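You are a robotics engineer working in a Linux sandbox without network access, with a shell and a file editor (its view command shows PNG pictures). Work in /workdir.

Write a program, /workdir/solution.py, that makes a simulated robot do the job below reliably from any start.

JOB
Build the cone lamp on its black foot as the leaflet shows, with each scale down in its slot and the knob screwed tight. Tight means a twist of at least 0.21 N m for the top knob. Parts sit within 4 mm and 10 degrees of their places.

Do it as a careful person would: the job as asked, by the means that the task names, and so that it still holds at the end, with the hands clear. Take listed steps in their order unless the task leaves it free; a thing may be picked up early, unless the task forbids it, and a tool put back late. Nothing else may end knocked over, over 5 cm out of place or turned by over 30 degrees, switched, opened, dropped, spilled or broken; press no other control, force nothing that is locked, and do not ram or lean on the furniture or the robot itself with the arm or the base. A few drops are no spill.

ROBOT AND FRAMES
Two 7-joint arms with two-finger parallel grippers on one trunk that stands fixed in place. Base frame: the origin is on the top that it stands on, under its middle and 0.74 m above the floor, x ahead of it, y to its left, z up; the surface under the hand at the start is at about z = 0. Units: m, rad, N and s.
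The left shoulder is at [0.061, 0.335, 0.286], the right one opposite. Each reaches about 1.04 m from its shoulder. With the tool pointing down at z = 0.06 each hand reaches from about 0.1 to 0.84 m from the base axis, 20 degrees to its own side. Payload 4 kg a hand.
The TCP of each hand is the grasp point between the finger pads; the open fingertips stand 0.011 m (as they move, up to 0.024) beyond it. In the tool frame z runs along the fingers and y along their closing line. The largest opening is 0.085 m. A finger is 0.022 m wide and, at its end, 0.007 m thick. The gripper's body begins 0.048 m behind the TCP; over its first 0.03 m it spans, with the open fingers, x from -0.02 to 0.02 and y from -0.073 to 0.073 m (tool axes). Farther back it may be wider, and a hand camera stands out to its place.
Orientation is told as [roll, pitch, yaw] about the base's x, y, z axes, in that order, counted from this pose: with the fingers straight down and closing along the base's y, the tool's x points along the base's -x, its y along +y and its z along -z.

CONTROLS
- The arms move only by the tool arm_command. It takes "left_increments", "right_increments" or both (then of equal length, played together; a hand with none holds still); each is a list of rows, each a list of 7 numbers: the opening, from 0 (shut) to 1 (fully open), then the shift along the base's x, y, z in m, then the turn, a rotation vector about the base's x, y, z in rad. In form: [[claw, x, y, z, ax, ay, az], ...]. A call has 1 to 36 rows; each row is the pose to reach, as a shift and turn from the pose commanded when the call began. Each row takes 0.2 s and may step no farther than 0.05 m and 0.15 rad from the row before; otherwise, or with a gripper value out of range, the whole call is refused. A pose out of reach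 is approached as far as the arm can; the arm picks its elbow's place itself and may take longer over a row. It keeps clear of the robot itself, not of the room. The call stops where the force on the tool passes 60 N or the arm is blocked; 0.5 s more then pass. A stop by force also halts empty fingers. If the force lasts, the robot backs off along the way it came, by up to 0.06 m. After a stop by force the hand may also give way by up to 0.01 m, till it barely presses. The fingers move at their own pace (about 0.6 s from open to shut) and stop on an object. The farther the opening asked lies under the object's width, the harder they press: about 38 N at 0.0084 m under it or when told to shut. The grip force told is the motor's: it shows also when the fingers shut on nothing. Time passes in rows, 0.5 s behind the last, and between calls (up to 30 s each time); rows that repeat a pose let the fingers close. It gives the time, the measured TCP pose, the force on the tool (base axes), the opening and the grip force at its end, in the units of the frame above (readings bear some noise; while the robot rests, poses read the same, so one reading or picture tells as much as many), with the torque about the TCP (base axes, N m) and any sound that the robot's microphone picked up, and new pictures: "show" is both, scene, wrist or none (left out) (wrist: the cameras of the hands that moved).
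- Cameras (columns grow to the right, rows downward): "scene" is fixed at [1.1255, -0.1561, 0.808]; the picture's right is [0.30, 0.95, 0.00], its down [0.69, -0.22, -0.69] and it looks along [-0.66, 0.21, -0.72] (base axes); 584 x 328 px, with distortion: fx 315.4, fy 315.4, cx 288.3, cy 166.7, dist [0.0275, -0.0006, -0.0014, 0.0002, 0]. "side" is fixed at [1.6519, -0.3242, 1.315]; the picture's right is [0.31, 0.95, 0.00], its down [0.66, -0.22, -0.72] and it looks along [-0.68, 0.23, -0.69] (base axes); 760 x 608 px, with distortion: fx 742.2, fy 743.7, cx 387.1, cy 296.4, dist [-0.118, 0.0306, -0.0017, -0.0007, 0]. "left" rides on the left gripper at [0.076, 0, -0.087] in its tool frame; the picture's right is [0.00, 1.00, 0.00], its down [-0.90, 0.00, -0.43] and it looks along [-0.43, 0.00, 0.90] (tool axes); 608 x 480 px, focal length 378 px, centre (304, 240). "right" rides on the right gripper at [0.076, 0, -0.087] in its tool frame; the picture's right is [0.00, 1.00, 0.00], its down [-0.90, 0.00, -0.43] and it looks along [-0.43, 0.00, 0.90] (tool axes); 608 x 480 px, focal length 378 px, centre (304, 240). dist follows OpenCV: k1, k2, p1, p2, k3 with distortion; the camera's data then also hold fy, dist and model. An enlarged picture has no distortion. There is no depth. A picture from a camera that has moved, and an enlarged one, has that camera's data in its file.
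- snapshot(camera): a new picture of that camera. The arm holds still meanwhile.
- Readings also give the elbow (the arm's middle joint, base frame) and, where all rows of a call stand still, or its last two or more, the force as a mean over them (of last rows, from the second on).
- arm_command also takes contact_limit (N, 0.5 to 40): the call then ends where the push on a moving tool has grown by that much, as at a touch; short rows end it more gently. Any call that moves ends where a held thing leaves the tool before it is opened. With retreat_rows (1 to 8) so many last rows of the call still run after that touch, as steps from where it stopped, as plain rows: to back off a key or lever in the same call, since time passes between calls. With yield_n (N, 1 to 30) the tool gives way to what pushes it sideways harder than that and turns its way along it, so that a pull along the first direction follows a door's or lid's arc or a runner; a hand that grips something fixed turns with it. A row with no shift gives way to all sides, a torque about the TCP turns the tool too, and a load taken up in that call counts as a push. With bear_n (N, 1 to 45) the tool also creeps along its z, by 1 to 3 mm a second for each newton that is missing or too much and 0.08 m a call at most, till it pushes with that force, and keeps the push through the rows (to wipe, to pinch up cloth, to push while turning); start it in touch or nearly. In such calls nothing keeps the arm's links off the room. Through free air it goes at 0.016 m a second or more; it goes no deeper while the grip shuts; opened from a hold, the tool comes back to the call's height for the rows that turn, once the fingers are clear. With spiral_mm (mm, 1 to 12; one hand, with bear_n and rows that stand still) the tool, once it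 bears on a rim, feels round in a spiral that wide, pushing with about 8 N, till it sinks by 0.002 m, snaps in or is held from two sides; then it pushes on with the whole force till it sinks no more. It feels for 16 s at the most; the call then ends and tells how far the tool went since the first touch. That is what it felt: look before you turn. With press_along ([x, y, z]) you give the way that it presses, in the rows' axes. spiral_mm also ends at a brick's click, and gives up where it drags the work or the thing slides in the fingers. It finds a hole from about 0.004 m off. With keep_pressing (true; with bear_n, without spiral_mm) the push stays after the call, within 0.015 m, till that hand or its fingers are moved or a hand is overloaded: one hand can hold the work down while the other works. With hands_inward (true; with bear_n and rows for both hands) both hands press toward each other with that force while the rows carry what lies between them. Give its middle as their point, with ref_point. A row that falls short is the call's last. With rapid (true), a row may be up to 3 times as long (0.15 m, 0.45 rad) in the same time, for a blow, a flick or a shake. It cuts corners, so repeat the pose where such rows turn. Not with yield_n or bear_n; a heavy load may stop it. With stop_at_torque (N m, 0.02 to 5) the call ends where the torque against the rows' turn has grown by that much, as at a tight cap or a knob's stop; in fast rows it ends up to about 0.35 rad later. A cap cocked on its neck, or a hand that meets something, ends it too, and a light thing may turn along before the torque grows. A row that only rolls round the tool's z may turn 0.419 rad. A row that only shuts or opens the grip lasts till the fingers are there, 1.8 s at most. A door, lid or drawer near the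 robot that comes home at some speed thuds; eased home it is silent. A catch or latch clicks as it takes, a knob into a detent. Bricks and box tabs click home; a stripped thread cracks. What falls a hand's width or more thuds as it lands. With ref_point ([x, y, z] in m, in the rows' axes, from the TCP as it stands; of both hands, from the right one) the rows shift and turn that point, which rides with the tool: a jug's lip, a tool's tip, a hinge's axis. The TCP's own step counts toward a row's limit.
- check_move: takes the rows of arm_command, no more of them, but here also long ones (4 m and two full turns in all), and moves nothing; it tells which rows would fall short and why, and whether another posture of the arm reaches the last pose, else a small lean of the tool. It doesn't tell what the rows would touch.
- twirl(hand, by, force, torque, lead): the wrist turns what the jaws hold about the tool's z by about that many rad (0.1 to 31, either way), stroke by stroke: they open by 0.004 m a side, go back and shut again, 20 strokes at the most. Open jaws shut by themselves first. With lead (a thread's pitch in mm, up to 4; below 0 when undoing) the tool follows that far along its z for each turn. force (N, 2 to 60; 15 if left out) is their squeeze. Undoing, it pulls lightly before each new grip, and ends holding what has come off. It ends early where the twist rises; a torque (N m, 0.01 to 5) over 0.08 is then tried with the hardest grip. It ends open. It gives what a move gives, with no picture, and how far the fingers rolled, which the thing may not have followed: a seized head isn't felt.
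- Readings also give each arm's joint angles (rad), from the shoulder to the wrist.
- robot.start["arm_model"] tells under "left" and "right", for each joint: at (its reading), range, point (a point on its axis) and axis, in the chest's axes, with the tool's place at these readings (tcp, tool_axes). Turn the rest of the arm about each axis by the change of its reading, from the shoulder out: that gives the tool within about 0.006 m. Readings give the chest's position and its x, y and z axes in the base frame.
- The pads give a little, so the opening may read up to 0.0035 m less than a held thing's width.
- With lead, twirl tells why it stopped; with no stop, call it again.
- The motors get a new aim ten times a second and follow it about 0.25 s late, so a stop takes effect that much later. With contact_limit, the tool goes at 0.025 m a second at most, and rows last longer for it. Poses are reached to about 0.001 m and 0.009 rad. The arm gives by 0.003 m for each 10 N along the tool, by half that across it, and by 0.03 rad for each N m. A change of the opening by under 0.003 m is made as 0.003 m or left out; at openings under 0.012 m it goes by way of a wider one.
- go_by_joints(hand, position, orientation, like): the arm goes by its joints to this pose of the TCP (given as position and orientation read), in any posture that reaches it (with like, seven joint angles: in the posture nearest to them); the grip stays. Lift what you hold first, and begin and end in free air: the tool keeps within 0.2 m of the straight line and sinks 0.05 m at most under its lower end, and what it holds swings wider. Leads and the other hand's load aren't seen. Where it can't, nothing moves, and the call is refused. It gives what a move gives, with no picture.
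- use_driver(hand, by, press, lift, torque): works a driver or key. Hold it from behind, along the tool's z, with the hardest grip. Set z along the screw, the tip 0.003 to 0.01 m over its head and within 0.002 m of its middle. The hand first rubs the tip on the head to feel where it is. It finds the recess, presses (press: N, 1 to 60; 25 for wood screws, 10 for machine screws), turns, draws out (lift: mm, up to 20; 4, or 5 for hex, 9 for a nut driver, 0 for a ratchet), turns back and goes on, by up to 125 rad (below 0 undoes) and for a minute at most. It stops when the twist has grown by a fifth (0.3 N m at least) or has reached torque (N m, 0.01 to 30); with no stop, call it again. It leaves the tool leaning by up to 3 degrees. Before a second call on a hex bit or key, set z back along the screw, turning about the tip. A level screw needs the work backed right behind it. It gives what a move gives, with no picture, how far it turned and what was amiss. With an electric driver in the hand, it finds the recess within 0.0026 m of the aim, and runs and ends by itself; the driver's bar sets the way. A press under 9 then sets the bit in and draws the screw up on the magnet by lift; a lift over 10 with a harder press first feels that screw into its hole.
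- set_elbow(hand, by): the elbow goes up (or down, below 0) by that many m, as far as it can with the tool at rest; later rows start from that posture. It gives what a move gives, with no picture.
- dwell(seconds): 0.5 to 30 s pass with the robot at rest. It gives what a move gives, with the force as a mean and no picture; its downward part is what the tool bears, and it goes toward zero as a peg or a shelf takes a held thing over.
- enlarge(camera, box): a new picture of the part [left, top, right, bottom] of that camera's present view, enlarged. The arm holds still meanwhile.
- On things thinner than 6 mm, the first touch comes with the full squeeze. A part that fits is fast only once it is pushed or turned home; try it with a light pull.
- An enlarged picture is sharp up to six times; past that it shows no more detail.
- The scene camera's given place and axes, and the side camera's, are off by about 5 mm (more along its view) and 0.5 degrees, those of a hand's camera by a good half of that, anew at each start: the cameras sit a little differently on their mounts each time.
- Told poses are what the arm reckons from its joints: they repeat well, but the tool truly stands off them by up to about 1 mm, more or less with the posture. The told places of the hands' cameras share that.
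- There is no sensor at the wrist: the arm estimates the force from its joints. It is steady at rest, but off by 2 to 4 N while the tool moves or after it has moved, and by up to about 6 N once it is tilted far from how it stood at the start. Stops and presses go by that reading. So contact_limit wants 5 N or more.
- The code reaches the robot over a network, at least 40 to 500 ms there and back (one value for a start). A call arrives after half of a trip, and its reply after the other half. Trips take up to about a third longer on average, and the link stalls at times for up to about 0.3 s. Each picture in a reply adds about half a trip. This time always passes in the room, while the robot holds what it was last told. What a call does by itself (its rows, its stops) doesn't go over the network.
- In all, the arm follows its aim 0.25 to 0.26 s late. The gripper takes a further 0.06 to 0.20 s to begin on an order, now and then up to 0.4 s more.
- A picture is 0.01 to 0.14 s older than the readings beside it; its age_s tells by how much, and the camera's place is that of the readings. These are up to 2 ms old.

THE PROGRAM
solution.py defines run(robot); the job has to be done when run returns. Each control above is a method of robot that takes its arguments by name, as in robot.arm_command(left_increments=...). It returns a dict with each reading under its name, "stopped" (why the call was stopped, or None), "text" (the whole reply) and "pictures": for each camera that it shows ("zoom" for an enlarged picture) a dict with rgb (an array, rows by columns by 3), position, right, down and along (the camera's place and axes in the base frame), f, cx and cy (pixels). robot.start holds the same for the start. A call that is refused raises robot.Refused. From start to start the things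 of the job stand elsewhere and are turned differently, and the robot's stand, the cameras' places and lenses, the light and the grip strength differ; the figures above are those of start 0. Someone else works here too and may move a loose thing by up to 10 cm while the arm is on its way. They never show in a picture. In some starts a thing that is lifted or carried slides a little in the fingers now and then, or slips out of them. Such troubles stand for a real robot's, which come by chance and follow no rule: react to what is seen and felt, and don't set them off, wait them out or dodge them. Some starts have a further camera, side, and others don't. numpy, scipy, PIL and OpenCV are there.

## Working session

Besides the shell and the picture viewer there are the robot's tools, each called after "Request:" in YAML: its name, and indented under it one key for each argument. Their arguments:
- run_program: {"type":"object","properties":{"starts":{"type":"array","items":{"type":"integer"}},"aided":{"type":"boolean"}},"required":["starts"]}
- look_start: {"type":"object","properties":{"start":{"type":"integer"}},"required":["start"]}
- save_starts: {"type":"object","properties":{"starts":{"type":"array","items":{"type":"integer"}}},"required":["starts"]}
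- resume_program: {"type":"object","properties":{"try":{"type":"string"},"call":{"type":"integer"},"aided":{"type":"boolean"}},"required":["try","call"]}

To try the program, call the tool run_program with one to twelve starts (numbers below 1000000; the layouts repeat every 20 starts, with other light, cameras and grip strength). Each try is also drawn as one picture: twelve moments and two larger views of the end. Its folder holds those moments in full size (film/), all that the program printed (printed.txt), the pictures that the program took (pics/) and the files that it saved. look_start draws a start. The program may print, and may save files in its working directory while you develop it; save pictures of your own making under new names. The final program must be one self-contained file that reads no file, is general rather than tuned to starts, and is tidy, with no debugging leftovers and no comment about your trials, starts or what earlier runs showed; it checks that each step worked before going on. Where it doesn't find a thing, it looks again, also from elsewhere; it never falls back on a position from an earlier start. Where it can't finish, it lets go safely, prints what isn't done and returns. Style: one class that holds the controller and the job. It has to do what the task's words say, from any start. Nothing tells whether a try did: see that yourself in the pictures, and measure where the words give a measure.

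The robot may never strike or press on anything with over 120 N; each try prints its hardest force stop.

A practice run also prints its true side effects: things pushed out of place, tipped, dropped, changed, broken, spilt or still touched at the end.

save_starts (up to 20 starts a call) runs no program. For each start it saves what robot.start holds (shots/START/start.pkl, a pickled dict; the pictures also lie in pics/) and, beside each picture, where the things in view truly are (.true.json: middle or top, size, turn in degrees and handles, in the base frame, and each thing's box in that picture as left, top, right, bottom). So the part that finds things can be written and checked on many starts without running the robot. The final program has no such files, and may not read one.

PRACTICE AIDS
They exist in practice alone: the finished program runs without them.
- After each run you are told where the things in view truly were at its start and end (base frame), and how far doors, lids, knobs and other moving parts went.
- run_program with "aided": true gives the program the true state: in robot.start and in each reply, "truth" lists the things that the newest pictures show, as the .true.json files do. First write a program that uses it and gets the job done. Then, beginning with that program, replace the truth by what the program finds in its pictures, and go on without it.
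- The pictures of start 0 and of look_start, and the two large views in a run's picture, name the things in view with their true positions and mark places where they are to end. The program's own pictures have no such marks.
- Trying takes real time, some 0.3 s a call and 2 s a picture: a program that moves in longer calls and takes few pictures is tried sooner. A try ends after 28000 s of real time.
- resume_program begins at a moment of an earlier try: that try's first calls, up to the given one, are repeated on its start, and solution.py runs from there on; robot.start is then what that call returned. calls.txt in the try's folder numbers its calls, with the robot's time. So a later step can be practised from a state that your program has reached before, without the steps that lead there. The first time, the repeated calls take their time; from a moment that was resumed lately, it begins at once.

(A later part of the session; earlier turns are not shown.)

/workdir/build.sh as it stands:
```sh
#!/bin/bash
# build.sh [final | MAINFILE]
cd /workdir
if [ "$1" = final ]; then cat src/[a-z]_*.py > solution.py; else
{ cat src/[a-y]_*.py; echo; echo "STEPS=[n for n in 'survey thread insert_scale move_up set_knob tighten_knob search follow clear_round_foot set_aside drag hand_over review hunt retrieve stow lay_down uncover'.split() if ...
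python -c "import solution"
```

```bash
cd /workdir; cat src/a_geom.py src/c_vision.py
```

```text
"""Builds the cone lamp: sleeve, three rings with their scales, and the knob.

Poses are 4 x 4 matrices in the base frame. Things are found by fitting the edges of their
models to the hand cameras' pictures, on the table as well as in the fingers.
"""
import contextlib
import itertools
from functools import partial
from types import SimpleNamespace as Record

import cv2
import numpy as np
from numpy.linalg import inv, norm
from scipy.optimize import least_squares, linear_sum_assignment
from scipy.spatial import cKDTree
from scipy.spatial.transform import Rotation

MM, DEG = 1e-3, np.pi / 180
HANDS = ("left", "right")
NO_FACES = np.zeros((0, 3, 3))


# ---------------------------------------------------------------- poses

def length(v):
    return np.sqrt(np.einsum("...i,...i", v, v))


def unit(v):
    return v / np.maximum(length(v), 1e-12)[..., None]


def wrap(angle):
    return (angle + np.pi) % (2 * np.pi) - np.pi


def pose(x=0.0, y=0.0, z=0.0, rx=0.0, ry=0.0, rz=0.0):
    """A shift and a rotation vector as a matrix; arrays give a stack of matrices."""
    six = np.stack(np.broadcast_arrays(x, y, z, rx, ry, rz), -1).astype(float)
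    flat = six.reshape(-1, 6)
    poses = np.tile(np.eye(4), (len(flat), 1, 1))
    poses[:, :3, :3] = Rotation.from_rotvec(flat[:, 3:]).as_matrix()
    poses[:, :3, 3] = flat[:, :3]
    return poses.reshape(six.shape[:-1] + (4, 4))


def twist(T):
    """The shift and the rotation vector of a pose."""
    return np.concatenate([T[..., :3, 3], Rotation.from_matrix(T[..., :3, :3]).as_rotvec()], -1)


def carry(T, points):
    return np.asarray(points) @ np.swapaxes(T[..., :3, :3], -1, -2) + T[..., None, :3, 3]


def heading(T):
    return np.arctan2(T[..., 1, 0], T[..., 0, 0])


def lean(T):
    return np.arccos(np.clip(T[..., 2, 2], -1, 1))


def spread(**ranges):
    """All poses on a grid; each coordinate is given as (reach either way, step)."""
    axes = [np.arange(-round(reach / step), round(reach / step) + 1) * step for reach, step in ranges.values()]
    return pose(**{name: grid.ravel() for name, grid in zip(ranges, np.meshgrid(*axes))})


def any_way(chance, count):
    return pose(0, 0, 0, *Rotation.from_quat(chance.normal(size=(count, 4))).as_rotvec().T)


def tool(yaw=0.0, tilt=0.0):
    """Fingers down, the camera behind them as seen along yaw; a tilt points them along yaw."""
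    return pose(rz=yaw) @ pose(ry=np.pi - tilt)


# ---------------------------------------------------------------- shapes

def skin(grid, tone=0):
    """Edge samples, triangles and surface points of a sheet given as a grid of vertices in mm.

    An edge sample holds its point, its tangent, the normals of the faces beside it (zero where
    the edge is sharp, and so seen from all sides) and the tone: 1 if darker on its left, -1 if
    lighter, 0 if that depends on the light.
    """
    grid = np.asarray(grid, float) * MM
    a, b, c, d = grid[:-1, :-1], grid[:-1, 1:], grid[1:, 1:], grid[1:, :-1]
    normals = unit(np.cross(c - a, d - b))
    edges = []
    for G, N in ((grid, normals), (grid.swapaxes(0, 1), normals.swapaxes(0, 1))):
        closed = len(G) > 2 and np.allclose(G[0], G[-1])
        N = np.pad(N, ((1, 1), (0, 0), (0, 0)), "wrap" if closed else "constant")
        for i, j in np.ndindex(len(G) - closed, G.shape[1] - 1):
            step, sides = G[i, j + 1] - G[i, j], np.r_[N[i, j], N[i + 1, j]]
            bend = sides[:3] @ sides[3:]
            count = int(norm(step) / (3 * MM) + 0.9) * (bend < 0.9999)
            edges += [np.r_[G[i, j] + step * (k + 0.5) / count, unit(step), sides * (bend > 0.6), tone]
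                      for k in range(count)]
    faces = np.concatenate([np.stack(corners, 2).reshape(-1, 3, 3) for corners in ((a, b, c), (a, c, d))])
    faces = faces[norm(np.cross(faces[:, 1] - faces[:, 0], faces[:, 2] - faces[:, 0]), axis=1) > 1e-10]
    down, across = (np.linspace(0, G.shape[0] - 1, int(norm(np.diff(G, axis=0), axis=2).max() / (2.5 * MM) + 1)
                                * (G.shape[0] - 1) + 1) for G in (grid, grid.swapaxes(0, 1)))
    cloud = cv2.remap(grid.astype(np.float32), *np.meshgrid(across.astype(np.float32), down.astype(np.float32)),
                      cv2.INTER_LINEAR, borderMode=cv2.BORDER_REPLICATE).reshape(-1, 3)
    return Record(edges=np.array(edges).reshape(-1, 13), faces=faces, cloud=cloud)


def outline(corners, tone):
    """A flat mark such as the mouth of a hole, counter-clockwise as seen from outside."""
    corners = np.asarray(corners, float) * MM
    edges = []
    for a, b in zip(corners[:-1], corners[1:]):
        count = int(norm(b - a) / (2 * MM) + 0.9)
        edges += [np.r_[a + (b - a) * (k + 1) / (count + 1), unit(b - a), np.zeros(6), tone] for k in range(count)]
    return Record(edges=np.array(edges), faces=NO_FACES, cloud=np.zeros((0, 3)))


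def polygon(radius, z, sides=32):
    """Corners round the z axis; the radius is that of the flats, one of which faces x."""
    angles = (np.arange(sides + 1) + 0.5) * 2 * np.pi / sides
    corner = radius / np.cos(np.pi / sides) if sides < 12 else radius * (1 + 3.3 / sides ** 2)
    return np.c_[corner * np.cos(angles), corner * np.sin(angles), np.full(sides + 1, z)]


def lathe(profile, sides=32):
    return skin([polygon(radius, z, sides) for radius, z in profile])


def oblong(x, y, z):
    return np.array([[x[i], y[j], z] for i, j in ((0, 0), (1, 0), (1, 1), (0, 1), (0, 0))], float)


def block(x, y, z):
    mid_x, mid_y = [np.mean(x)] * 2, [np.mean(y)] * 2
    return skin([oblong(mid_x, mid_y, z[0]), oblong(x, y, z[0]), oblong(x, y, z[1]), oblong(mid_x, mid_y, z[1])])


def plain(shape):
    """A shape that is in the way but whose edges are not looked for."""
    return Record(edges=shape.edges[:0], faces=shape.faces, cloud=shape.cloud)


def moved(T, shape):
    turned = (shape.edges[:, 3:12].reshape(-1, 3) @ T[:3, :3].T).reshape(-1, 9)
    return Record(edges=np.c_[carry(T, shape.edges[:, :3]), turned, shape.edges[:, 12]],
                  faces=carry(T, shape.faces), cloud=carry(T, shape.cloud))


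def differ(shape, A, B):
    """Whether a shape takes up other room in one pose than in another."""
    return cKDTree(carry(A, shape.cloud)).query(carry(B, shape.cloud))[0].mean() > 2 * MM


def evenly(rows, count):
    return rows[np.linspace(0, len(rows) - 1, min(len(rows), count)).astype(int)]


def thinned(rows, cell):
    return rows[np.unique(np.round(rows[:, :3] / cell), axis=0, return_index=True)[1]]


def join(*pieces, **facts):
    edges, faces, cloud = (np.concatenate([getattr(piece, name) for piece in pieces])
                           for name in ("edges", "faces", "cloud"))
    return Record(edges=edges, faces=faces, cloud=thinned(cloud.astype(float), 2.5 * MM), **facts)


def leaf(stations, camber):
    """The vertices of a cupped leaf from its middle line; each station is (outward, up, half width)."""
    x, z, half = np.array(stations, float).T
    along = unit(np.gradient(np.c_[x, z], axis=0))
    y = half[:, None] * np.linspace(-1, 1, 7)
    drop = camber * y ** 2
    return np.stack([x[:, None] + along[:, 1:] * drop, y, z[:, None] - along[:, :1] * drop], -1)


# ---------------------------------------------------------------- pictures

NO_FIT = Record(T=pose(), share=0.0, count=0)


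def faces_of(things):
    return [carry(thing.T, thing.shape.faces) for thing in things]


def project(view, points):
    seen = (points - view.T[:3, 3]) @ view.T[:3, :3]
    return seen[..., :2] / np.maximum(seen[..., 2:], 1e-3) * view.f + view.centre


def onto(view, pixels, height):
    """Where the rays of pixels meet a level plane."""
    rays = np.c_[(pixels - view.centre) / view.f, np.ones(len(pixels))] @ view.T[:3, :3].T
    return view.T[:3, 3] + rays * (height - view.T[2, 3]) / rays[:, 2:]


def inside(view, pixels):
    return ((pixels > 3) & (pixels < np.array(view.rgb.shape[1::-1]) - 4)).all(-1)


def covered(view, points, faces):
    """Which points lie behind one of the triangles."""
    eye = view.T[:3, 3]
    if not len(points):
        return np.zeros(0, bool)
    pixels, corners = project(view, points), project(view, faces)
    corners = faces[((corners.max(1) > pixels.min(0)) & (corners.min(1) < pixels.max(0))).all(1)] - eye
    planes = np.cross(corners[:, [1, 2, 0]], corners[:, [2, 0, 1]])
    volume = (planes[:, 0] * corners[:, 0]).sum(1)
    planes = (planes / np.where(np.abs(volume) < 1e-14, np.inf, volume)[:, None, None]).astype(np.float32)
    rays = (points - eye - 1.5 * MM * unit(points - eye)).astype(np.float32)
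    a, b, c = (rays @ planes[:, k].T for k in range(3))
    return ((a > 0) & (b > 0) & (c > 0) & (a + b + c > 1)).any(1)


def visible(view, shape, T, others=()):
    """The edge samples of a shape that show in a view, and not end on."""
    sight = unit(carry(inv(T), view.T[None, :3, 3]) - shape.edges[:, :3])
    along, one_side, other_side = (shape.edges[:, 3:12].reshape(-1, 3, 3) * sight[:, None]).sum(2).T
    edges = shape.edges[(one_side * other_side <= 0) & (np.abs(along) < 0.993)]
    edges = evenly(edges[inside(view, project(view, carry(T, edges[:, :3])))], 400)
    faces = np.concatenate([carry(T, shape.faces), view.fingers, *others])
    return edges[~covered(view, carry(T, edges[:, :3]), faces)]


def traced(view, edges, T):
    """The pixels of edge samples and their normals in the picture."""
    local = (inv(view.T) @ T).astype(np.float32)
    seen = carry(local, edges[:, :3].astype(np.float32))
    tangent = edges[:, 3:6].astype(np.float32) @ np.swapaxes(local[..., :3, :3], -1, -2)
    flat = seen[..., :2] / np.maximum(seen[..., 2:], 1e-3)
    along = unit(tangent[..., :2] - flat * tangent[..., 2:])
    return flat * np.float32(view.f) + view.centre.astype(np.float32), along[..., ::-1] * np.float32([-1, 1])


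def contrast(change, tone):
    return length(change) * (tone * (change[..., 0] + change[..., 1]) >= 0)


def resolution(view, T):
    """Pixels to the metre at a pose."""
    return view.f / max((T[:3, 3] - view.T[:3, 3]) @ view.T[:3, 2], 0.02)


def support(view, edges, poses, slack):
    """For many poses, how well the picture has edges within some pixels of the samples."""
    shrink = 2 ** max(0, round(np.log2(max(slack, 1e-3)) * 2) / 2)
    if shrink not in view.slopes:
        small = cv2.resize(view.root, None, fx=1 / shrink, fy=1 / shrink, interpolation=cv2.INTER_AREA)
        small = cv2.GaussianBlur(small, (0, 0), 0.6)
        view.slopes[shrink] = [cv2.Sobel(small, cv2.CV_32F, k, 1 - k) / 4 for k in (1, 0)]
    scores = []
    for chunk in np.array_split(poses, len(poses) // 2000 + 1):
        pixels, normal = traced(view, edges, chunk)
        spots = ((pixels + 0.5) / shrink - 0.5).astype(np.float32)
        gx, gy = (cv2.remap(slope, spots, None, cv2.INTER_LINEAR) for slope in view.slopes[shrink])
        nx, ny = normal[..., :1].astype(np.float32), normal[..., 1:].astype(np.float32)
        gain = contrast(gx * nx + gy * ny, edges[:, 12]) - length(gx * ny - gy * nx)
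        scores.append((gain / (np.abs(gain) + 1.0)).mean(1))
    return np.concatenate(scores)


def probe(view, edges, T, reach):
    """Looks across each edge sample for the picture's edge: its pixel, normal and strength."""
    pixels, normal = traced(view, edges, T)
    steps = np.arange(-int(reach) - 4, int(reach) + 5)
    lines = pixels[:, None] + steps[:, None] * normal[:, None]
    aside = normal[:, None, ::-1] * [1, -1]
    before, at, after = (cv2.remap(view.root, (lines + k * aside).astype(np.float32), None, cv2.INTER_LINEAR,
                                   borderMode=cv2.BORDER_REPLICATE) for k in (-1.5, 0, 1.5))
    profile = (before + at + after) / 3
    strength = contrast(profile[:, 2:] - profile[:, :-2], edges[:, 12:])
    askew = length(after - before)[:, 2:-2]
    peaks = (strength[:, 1:-1] >= strength[:, 2:]) & (strength[:, 1:-1] >= strength[:, :-2])
    clean = np.maximum(strength[:, 1:-1] - 0.8 * askew, 0) * peaks
    likely = np.sqrt(clean) * np.exp(-0.5 * (steps[2:-2] / (0.6 * reach + 0.5)) ** 2)
    best, rows = likely.argmax(1), np.arange(len(edges))
    a, b, c = (strength[rows, best + k] for k in range(3))
    offset = steps[best + 2] + np.clip(0.5 * (a - c) / np.minimum(a - 2 * b + c, -1e-6), -0.5, 0.5)
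    return pixels + offset[:, None] * normal, normal, clean[rows, best]


def misfit(view, edges, T, found):
    return ((project(view, carry(T, edges[:, :3])) - found[0]) * found[1]).sum(-1)


def plausible(shape, T, views, others):
    """Whether a loose shape is above the table, and a view shows a fair part of it about as red as it should be."""
    if not hasattr(shape, "redness"):
        return True
    samples, faces, redness = carry(T, evenly(shape.cloud, 150)), [carry(T, shape.faces), *others], []
    for view in views:
        points = samples[inside(view, project(view, samples))]
        points = points[~covered(view, points, np.concatenate([view.fingers, *faces]))]
        columns, rows = np.round(project(view, points)).astype(int).T
        redness.append(2 * np.log(view.root[rows, columns, 0] / view.root[rows, columns, 1]))
    low, high = shape.redness
    return (samples[:, 2].min() > -6 * MM and max(map(len, redness)) > 18
            and low < np.percentile(np.concatenate(redness), 65) < high)


def refine(shape, T, views, give, slack, others=()):
    """Fits a pose to the edges in the views.

    give tells how far each of the pose's own six coordinates may plausibly change. The result
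    holds the pose, the number of edge samples that should show and the share of them that do.
    """
    steps = pose(*(1e-5 * np.vstack([np.zeros(6), np.eye(6)])).T)
    prior, change, start = np.diag(np.asarray(give, float) ** -2), np.zeros(6), T
    for k, part in enumerate((1, 0.7, 0.45, 0.25, 0, 0)):
        if k % 2 == 0:
            shown = [(view, edges) for view in views for edges in [visible(view, shape, T, others)] if len(edges) > 7]
        if not shown:
            return Record(T=start, share=0.0, count=0)
        reaches = [max(2, part * slack * resolution(view, T)) for view, _ in shown]
        found = [probe(view, edges, T, reach) for (view, edges), reach in zip(shown, reaches)]
        width = np.concatenate([np.full(len(f[2]), reach / 4) for f, reach in zip(found, reaches)])
        strength = np.concatenate([f[2] for f in found])
        for _ in range(4):
            trial = start @ pose(*change) @ steps
            errors = np.hstack([misfit(view, edges, trial, f) for (view, edges), f in zip(shown, found)])
            slope = (errors[1:] - errors[0]) / 1e-5
            weight = strength ** 2 / (strength ** 2 + 0.5) / (width ** 2 + errors[0] ** 2) / 4
            change -= np.linalg.solve((slope * weight) @ slope.T + prior, (slope * weight) @ errors[0] + prior @ change)
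        T = start @ pose(*change)
    hits = np.exp(-0.5 * errors[0] ** 2) * np.clip(strength / 0.5 - 0.4, 0, 1)
    return Record(T=T, share=hits.mean(), count=len(hits))


def spots(view, width, height, hue, count, others):
    """The places, at a height, of the most marked spots of a hue and about that width."""
    sigma = width * view.f / max(view.T[2, 3] - height, 0.05) / 2.8
    shrink = max(1.0, sigma / 4)
    shade = np.log(view.root) @ np.float32(hue)
    shade = cv2.resize(shade, None, fx=1 / shrink, fy=1 / shrink, interpolation=cv2.INTER_AREA)
    inner, outer = (cv2.GaussianBlur(shade, (0, 0), k * sigma / shrink) for k in (0.8, 1.3))
    mark = inner - outer
    rows, columns = np.nonzero((mark == cv2.dilate(mark, np.ones((7, 7)))) & (mark > 0.005))
    pixels = (np.c_[columns, rows][np.argsort(-mark[rows, columns])] + 0.5) * shrink - 0.5
    places = onto(view, pixels[:5 * count], height)
    return places[~covered(view, places, np.concatenate([view.fingers, *others]))][:count]


def best_poses(shape, T, guesses, view, slack, count, others=(), edges=None):
    """The few guesses, unlike each other, that the picture supports best."""
    edges = visible(view, shape, T, others) if edges is None else edges
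    if len(edges) < 8 or not len(guesses):
        return [T]
    for samples, keep in ((31, 1500), (150, 100)):
        if len(guesses) > keep or keep == 100:
            scores = support(view, evenly(edges, samples), guesses, slack * resolution(view, T))
            guesses = guesses[np.argsort(-scores)[:keep]]
    chosen = []
    while len(guesses) and len(chosen) < count:
        chosen.append(guesses[0])
        gaps = cKDTree(carry(guesses[0], edges[:, :3])).query(carry(guesses, evenly(edges, 20)[:, :3]))[0]
        guesses = guesses[gaps.mean(1) > slack + MM]
    return chosen


def merit(fit):
    return fit.share * fit.count / (fit.count + 25)


def weight(fit):
    """The merit of a fit to several views, in which much of the shape should show."""
    return fit.share * fit.count / (fit.count + 150)


def locate(shape, T, views, guesses, give, slack, others=()):
    """The best fit among guesses round a pose."""
    starts = best_poses(shape, T, guesses, views[-1], slack, 3, others)
    return max((refine(shape, start, views, give, 2 * slack, others) for start in starts), key=merit)


def detect(shape, views, level, give, others=()):
    """Searches whole pictures for a shape that rests at a level, and gives the best fit."""
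    fits = []
    for rest, mark, width, hue in shape.rests:
        mark = carry(rest, np.array([mark]) * MM)[0]
        lying, upright = pose(*-mark) @ rest, abs(rest[2, 2]) > 0.99
        step = min(7.5 * DEG, 3.5 * MM / norm(carry(lying, shape.edges[:, :3])[:, :2], axis=1).mean())
        fold, stray = shape.fold if upright else 1, (1.5 + width / 7) * MM
        turns = np.arange(0, 2 * np.pi / fold, step) if fold else np.zeros(1)
        shifts = spread(x=(stray, 2.5 * MM) if upright else (shape.height / 3, shape.height / 17), y=(stray, 2.5 * MM))
        above = Record(T=pose(z=0.45, rx=np.pi), f=300, centre=300, rgb=np.zeros((600, 600)), fingers=NO_FACES)
        edges = visible(above, shape, lying)
        for view in views:
            places = spots(view, width * MM, level + mark[2], hue, 40 if upright else 12, others)
            guesses = pose(*places.T)[:, None, None] @ pose(rz=turns)[:, None] @ shifts @ lying
            middle = pose(*onto(view, view.centre[None], level + mark[2])[0])
            for T in best_poses(shape, middle, guesses.reshape(-1, 4, 4), view, 2.5 * MM, 3, edges=edges):
                fits.append(refine(shape, T, [view], give, 5 * MM, others))
    likely = (fit for fit in sorted(fits, key=merit, reverse=True) if plausible(shape, fit.T, views, others))
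    fits = [refine(shape, fit.T, views, give, 4 * MM, others) for fit in itertools.islice(likely, 5)]
    fits = [fit for fit in fits if plausible(shape, fit.T, views, others)]
    return max(fits, key=merit, default=NO_FIT)


def unexplained(view, known):
    """The depth of the known things in a view, and for eight directions the way to an edge that is not theirs."""
    slopes = np.array([cv2.Sobel(view.root, cv2.CV_32F, k, 1 - k) for k in (1, 0)])
    gx, gy = np.take_along_axis(slopes, (slopes ** 2).sum(0).argmax(-1)[None, ..., None], -1)[..., 0]
    faint = 70 + 150 * np.median(np.hypot(gx, gy))
    edges = cv2.Canny(np.int16(gx * 100), np.int16(gy * 100), faint, 2 * faint, L2gradient=True)
    depth, screens = np.full(edges.shape, 9, np.float32), faces_of(known)
    for thing in known:
        for pixel in project(view, carry(thing.T, visible(view, thing.shape, thing.T, screens)[:, :3])):
            cv2.circle(edges, np.int32(pixel + 0.5), 3, 0, -1)
        points = carry(thing.T, thing.shape.cloud)
        np.minimum.at(depth, cells_of(view, project(view, points)), (points - view.T[:3, 3]) @ view.T[:3, 2])
    depth = np.pad(cv2.erode(depth, np.ones((5, 5)))[1:-1, 1:-1], 1)
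    for corners in project(view, view.fingers):
        cv2.fillConvexPoly(depth, np.int32(corners), 0)
    askew = np.cos(2 * np.arctan2(gy, gx) - np.arange(8)[:, None, None] * np.pi / 4) < 0.8
    return depth, np.array([cv2.distanceTransform(np.uint8(blank), cv2.DIST_L2, 3) for blank in askew | (edges == 0)])


def cells_of(view, pixels):
    return tuple(np.int32(np.clip(pixels[..., 1 - k] + 0.5, 0, view.rgb.shape[k] - 1)) for k in (0, 1))


def nearness(view, depth, distances, edges, poses, slack):
    """For many poses, how much nearer than by chance the samples in sight lie to such edges."""
    near, scores = np.exp(-0.5 * (distances / slack) ** 2), []
    near -= cv2.GaussianBlur(near.mean(0), (0, 0), 3 * slack + 6)
    for chunk in np.array_split(poses, len(poses) // 2000 + 1):
        pixels, normal = traced(view, edges, chunk)
        direction = np.int32(np.arctan2(normal[..., 1], normal[..., 0]) * (8 / np.pi) + 8.5) % 8
        axis, cells = (inv(view.T) @ chunk)[:, 2], cells_of(view, pixels)
        in_sight = axis[:, :3] @ edges[:, :3].T + axis[:, 3:] < depth[cells] + (5 + slack) * MM
        scores.append((near[(direction, *cells)] * in_sight).mean(1))
    return np.concatenate(scores)


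def tumbled(shape, views, perches, reach, known, chance):
    """Fits of a shape that may lie any way: on the mat within reach of the first perch, or caught on one."""
    middle, flips = pose(*shape.cloud.mean(0)), pose(0, 0, 0, *np.pi * np.linalg.eigh(np.cov(shape.cloud.T))[1])
    centred, maps = moved(inv(middle), shape), [(view, *unexplained(view, known)) for view in views]
    edges = evenly(thinned(centred.edges[~centred.edges[:, 6:12].any(1)], 10 * MM), 36)
    lying = any_way(chance, 250000)
    lying[:, :2, 3] = chance.normal(perches[0][:2, 3], reach, (len(lying), 2))
    lying[:, 2, 3] = MAT_TOP - (lying[:, 2, :3] @ thinned(centred.cloud, 15 * MM).T).min(1)
    caught = [T @ pose(*chance.normal(0, (0.008, 0.008, 0.004, 0.2, 0.5, 0.3), (30000, 6)).T) @ middle for T in perches]
    fits, screens = [], faces_of(known)
    for poses in (lying, np.concatenate(caught)):
        for slack, keep in ((8, 1500), (6, 1200), (5, 800), (4, 600), (3, 400), (2, 300), (1.5, 12)):
            poses = poses[np.argsort(-sum(nearness(*seen, edges, poses, slack) for seen in maps))]
            kinds = np.round(np.c_[poses[:, :3, 3] / 0.015, 1.5 * poses[:, :3, 0], 1.5 * poses[:, :3, 2]])
            best = poses[np.sort(np.unique(kinds, axis=0, return_index=True)[1])[:keep]]
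            jolts = chance.normal(0, np.repeat([0.5 * MM, 0.016], 3) * slack, (30, len(best), 6))
            poses = np.concatenate([best, *(best @ flips[:, None]), *(best @ pose(*np.moveaxis(jolts, -1, 0)))])
        fits += [refine(shape, T @ inv(middle), views, np.repeat([5 * MM, 0.1], 3), 3 * MM, screens) for T in best]
    taken = cKDTree(np.concatenate([carry(thing.T, thing.shape.cloud) for thing in known]))
    return [fit for fit in fits if np.median(taken.query(carry(fit.T, shape.cloud))[0]) > 4 * MM
            and plausible(shape, fit.T, views, screens)]
```

```bash
cd /workdir && ./build.sh final && cp solution.py final_053.py && awk 'length>120' solution.py | wc -l && python -m pyflakes solution.py 2>&1 | head
```

```text
0
python3.13: No module named pyflakes
```

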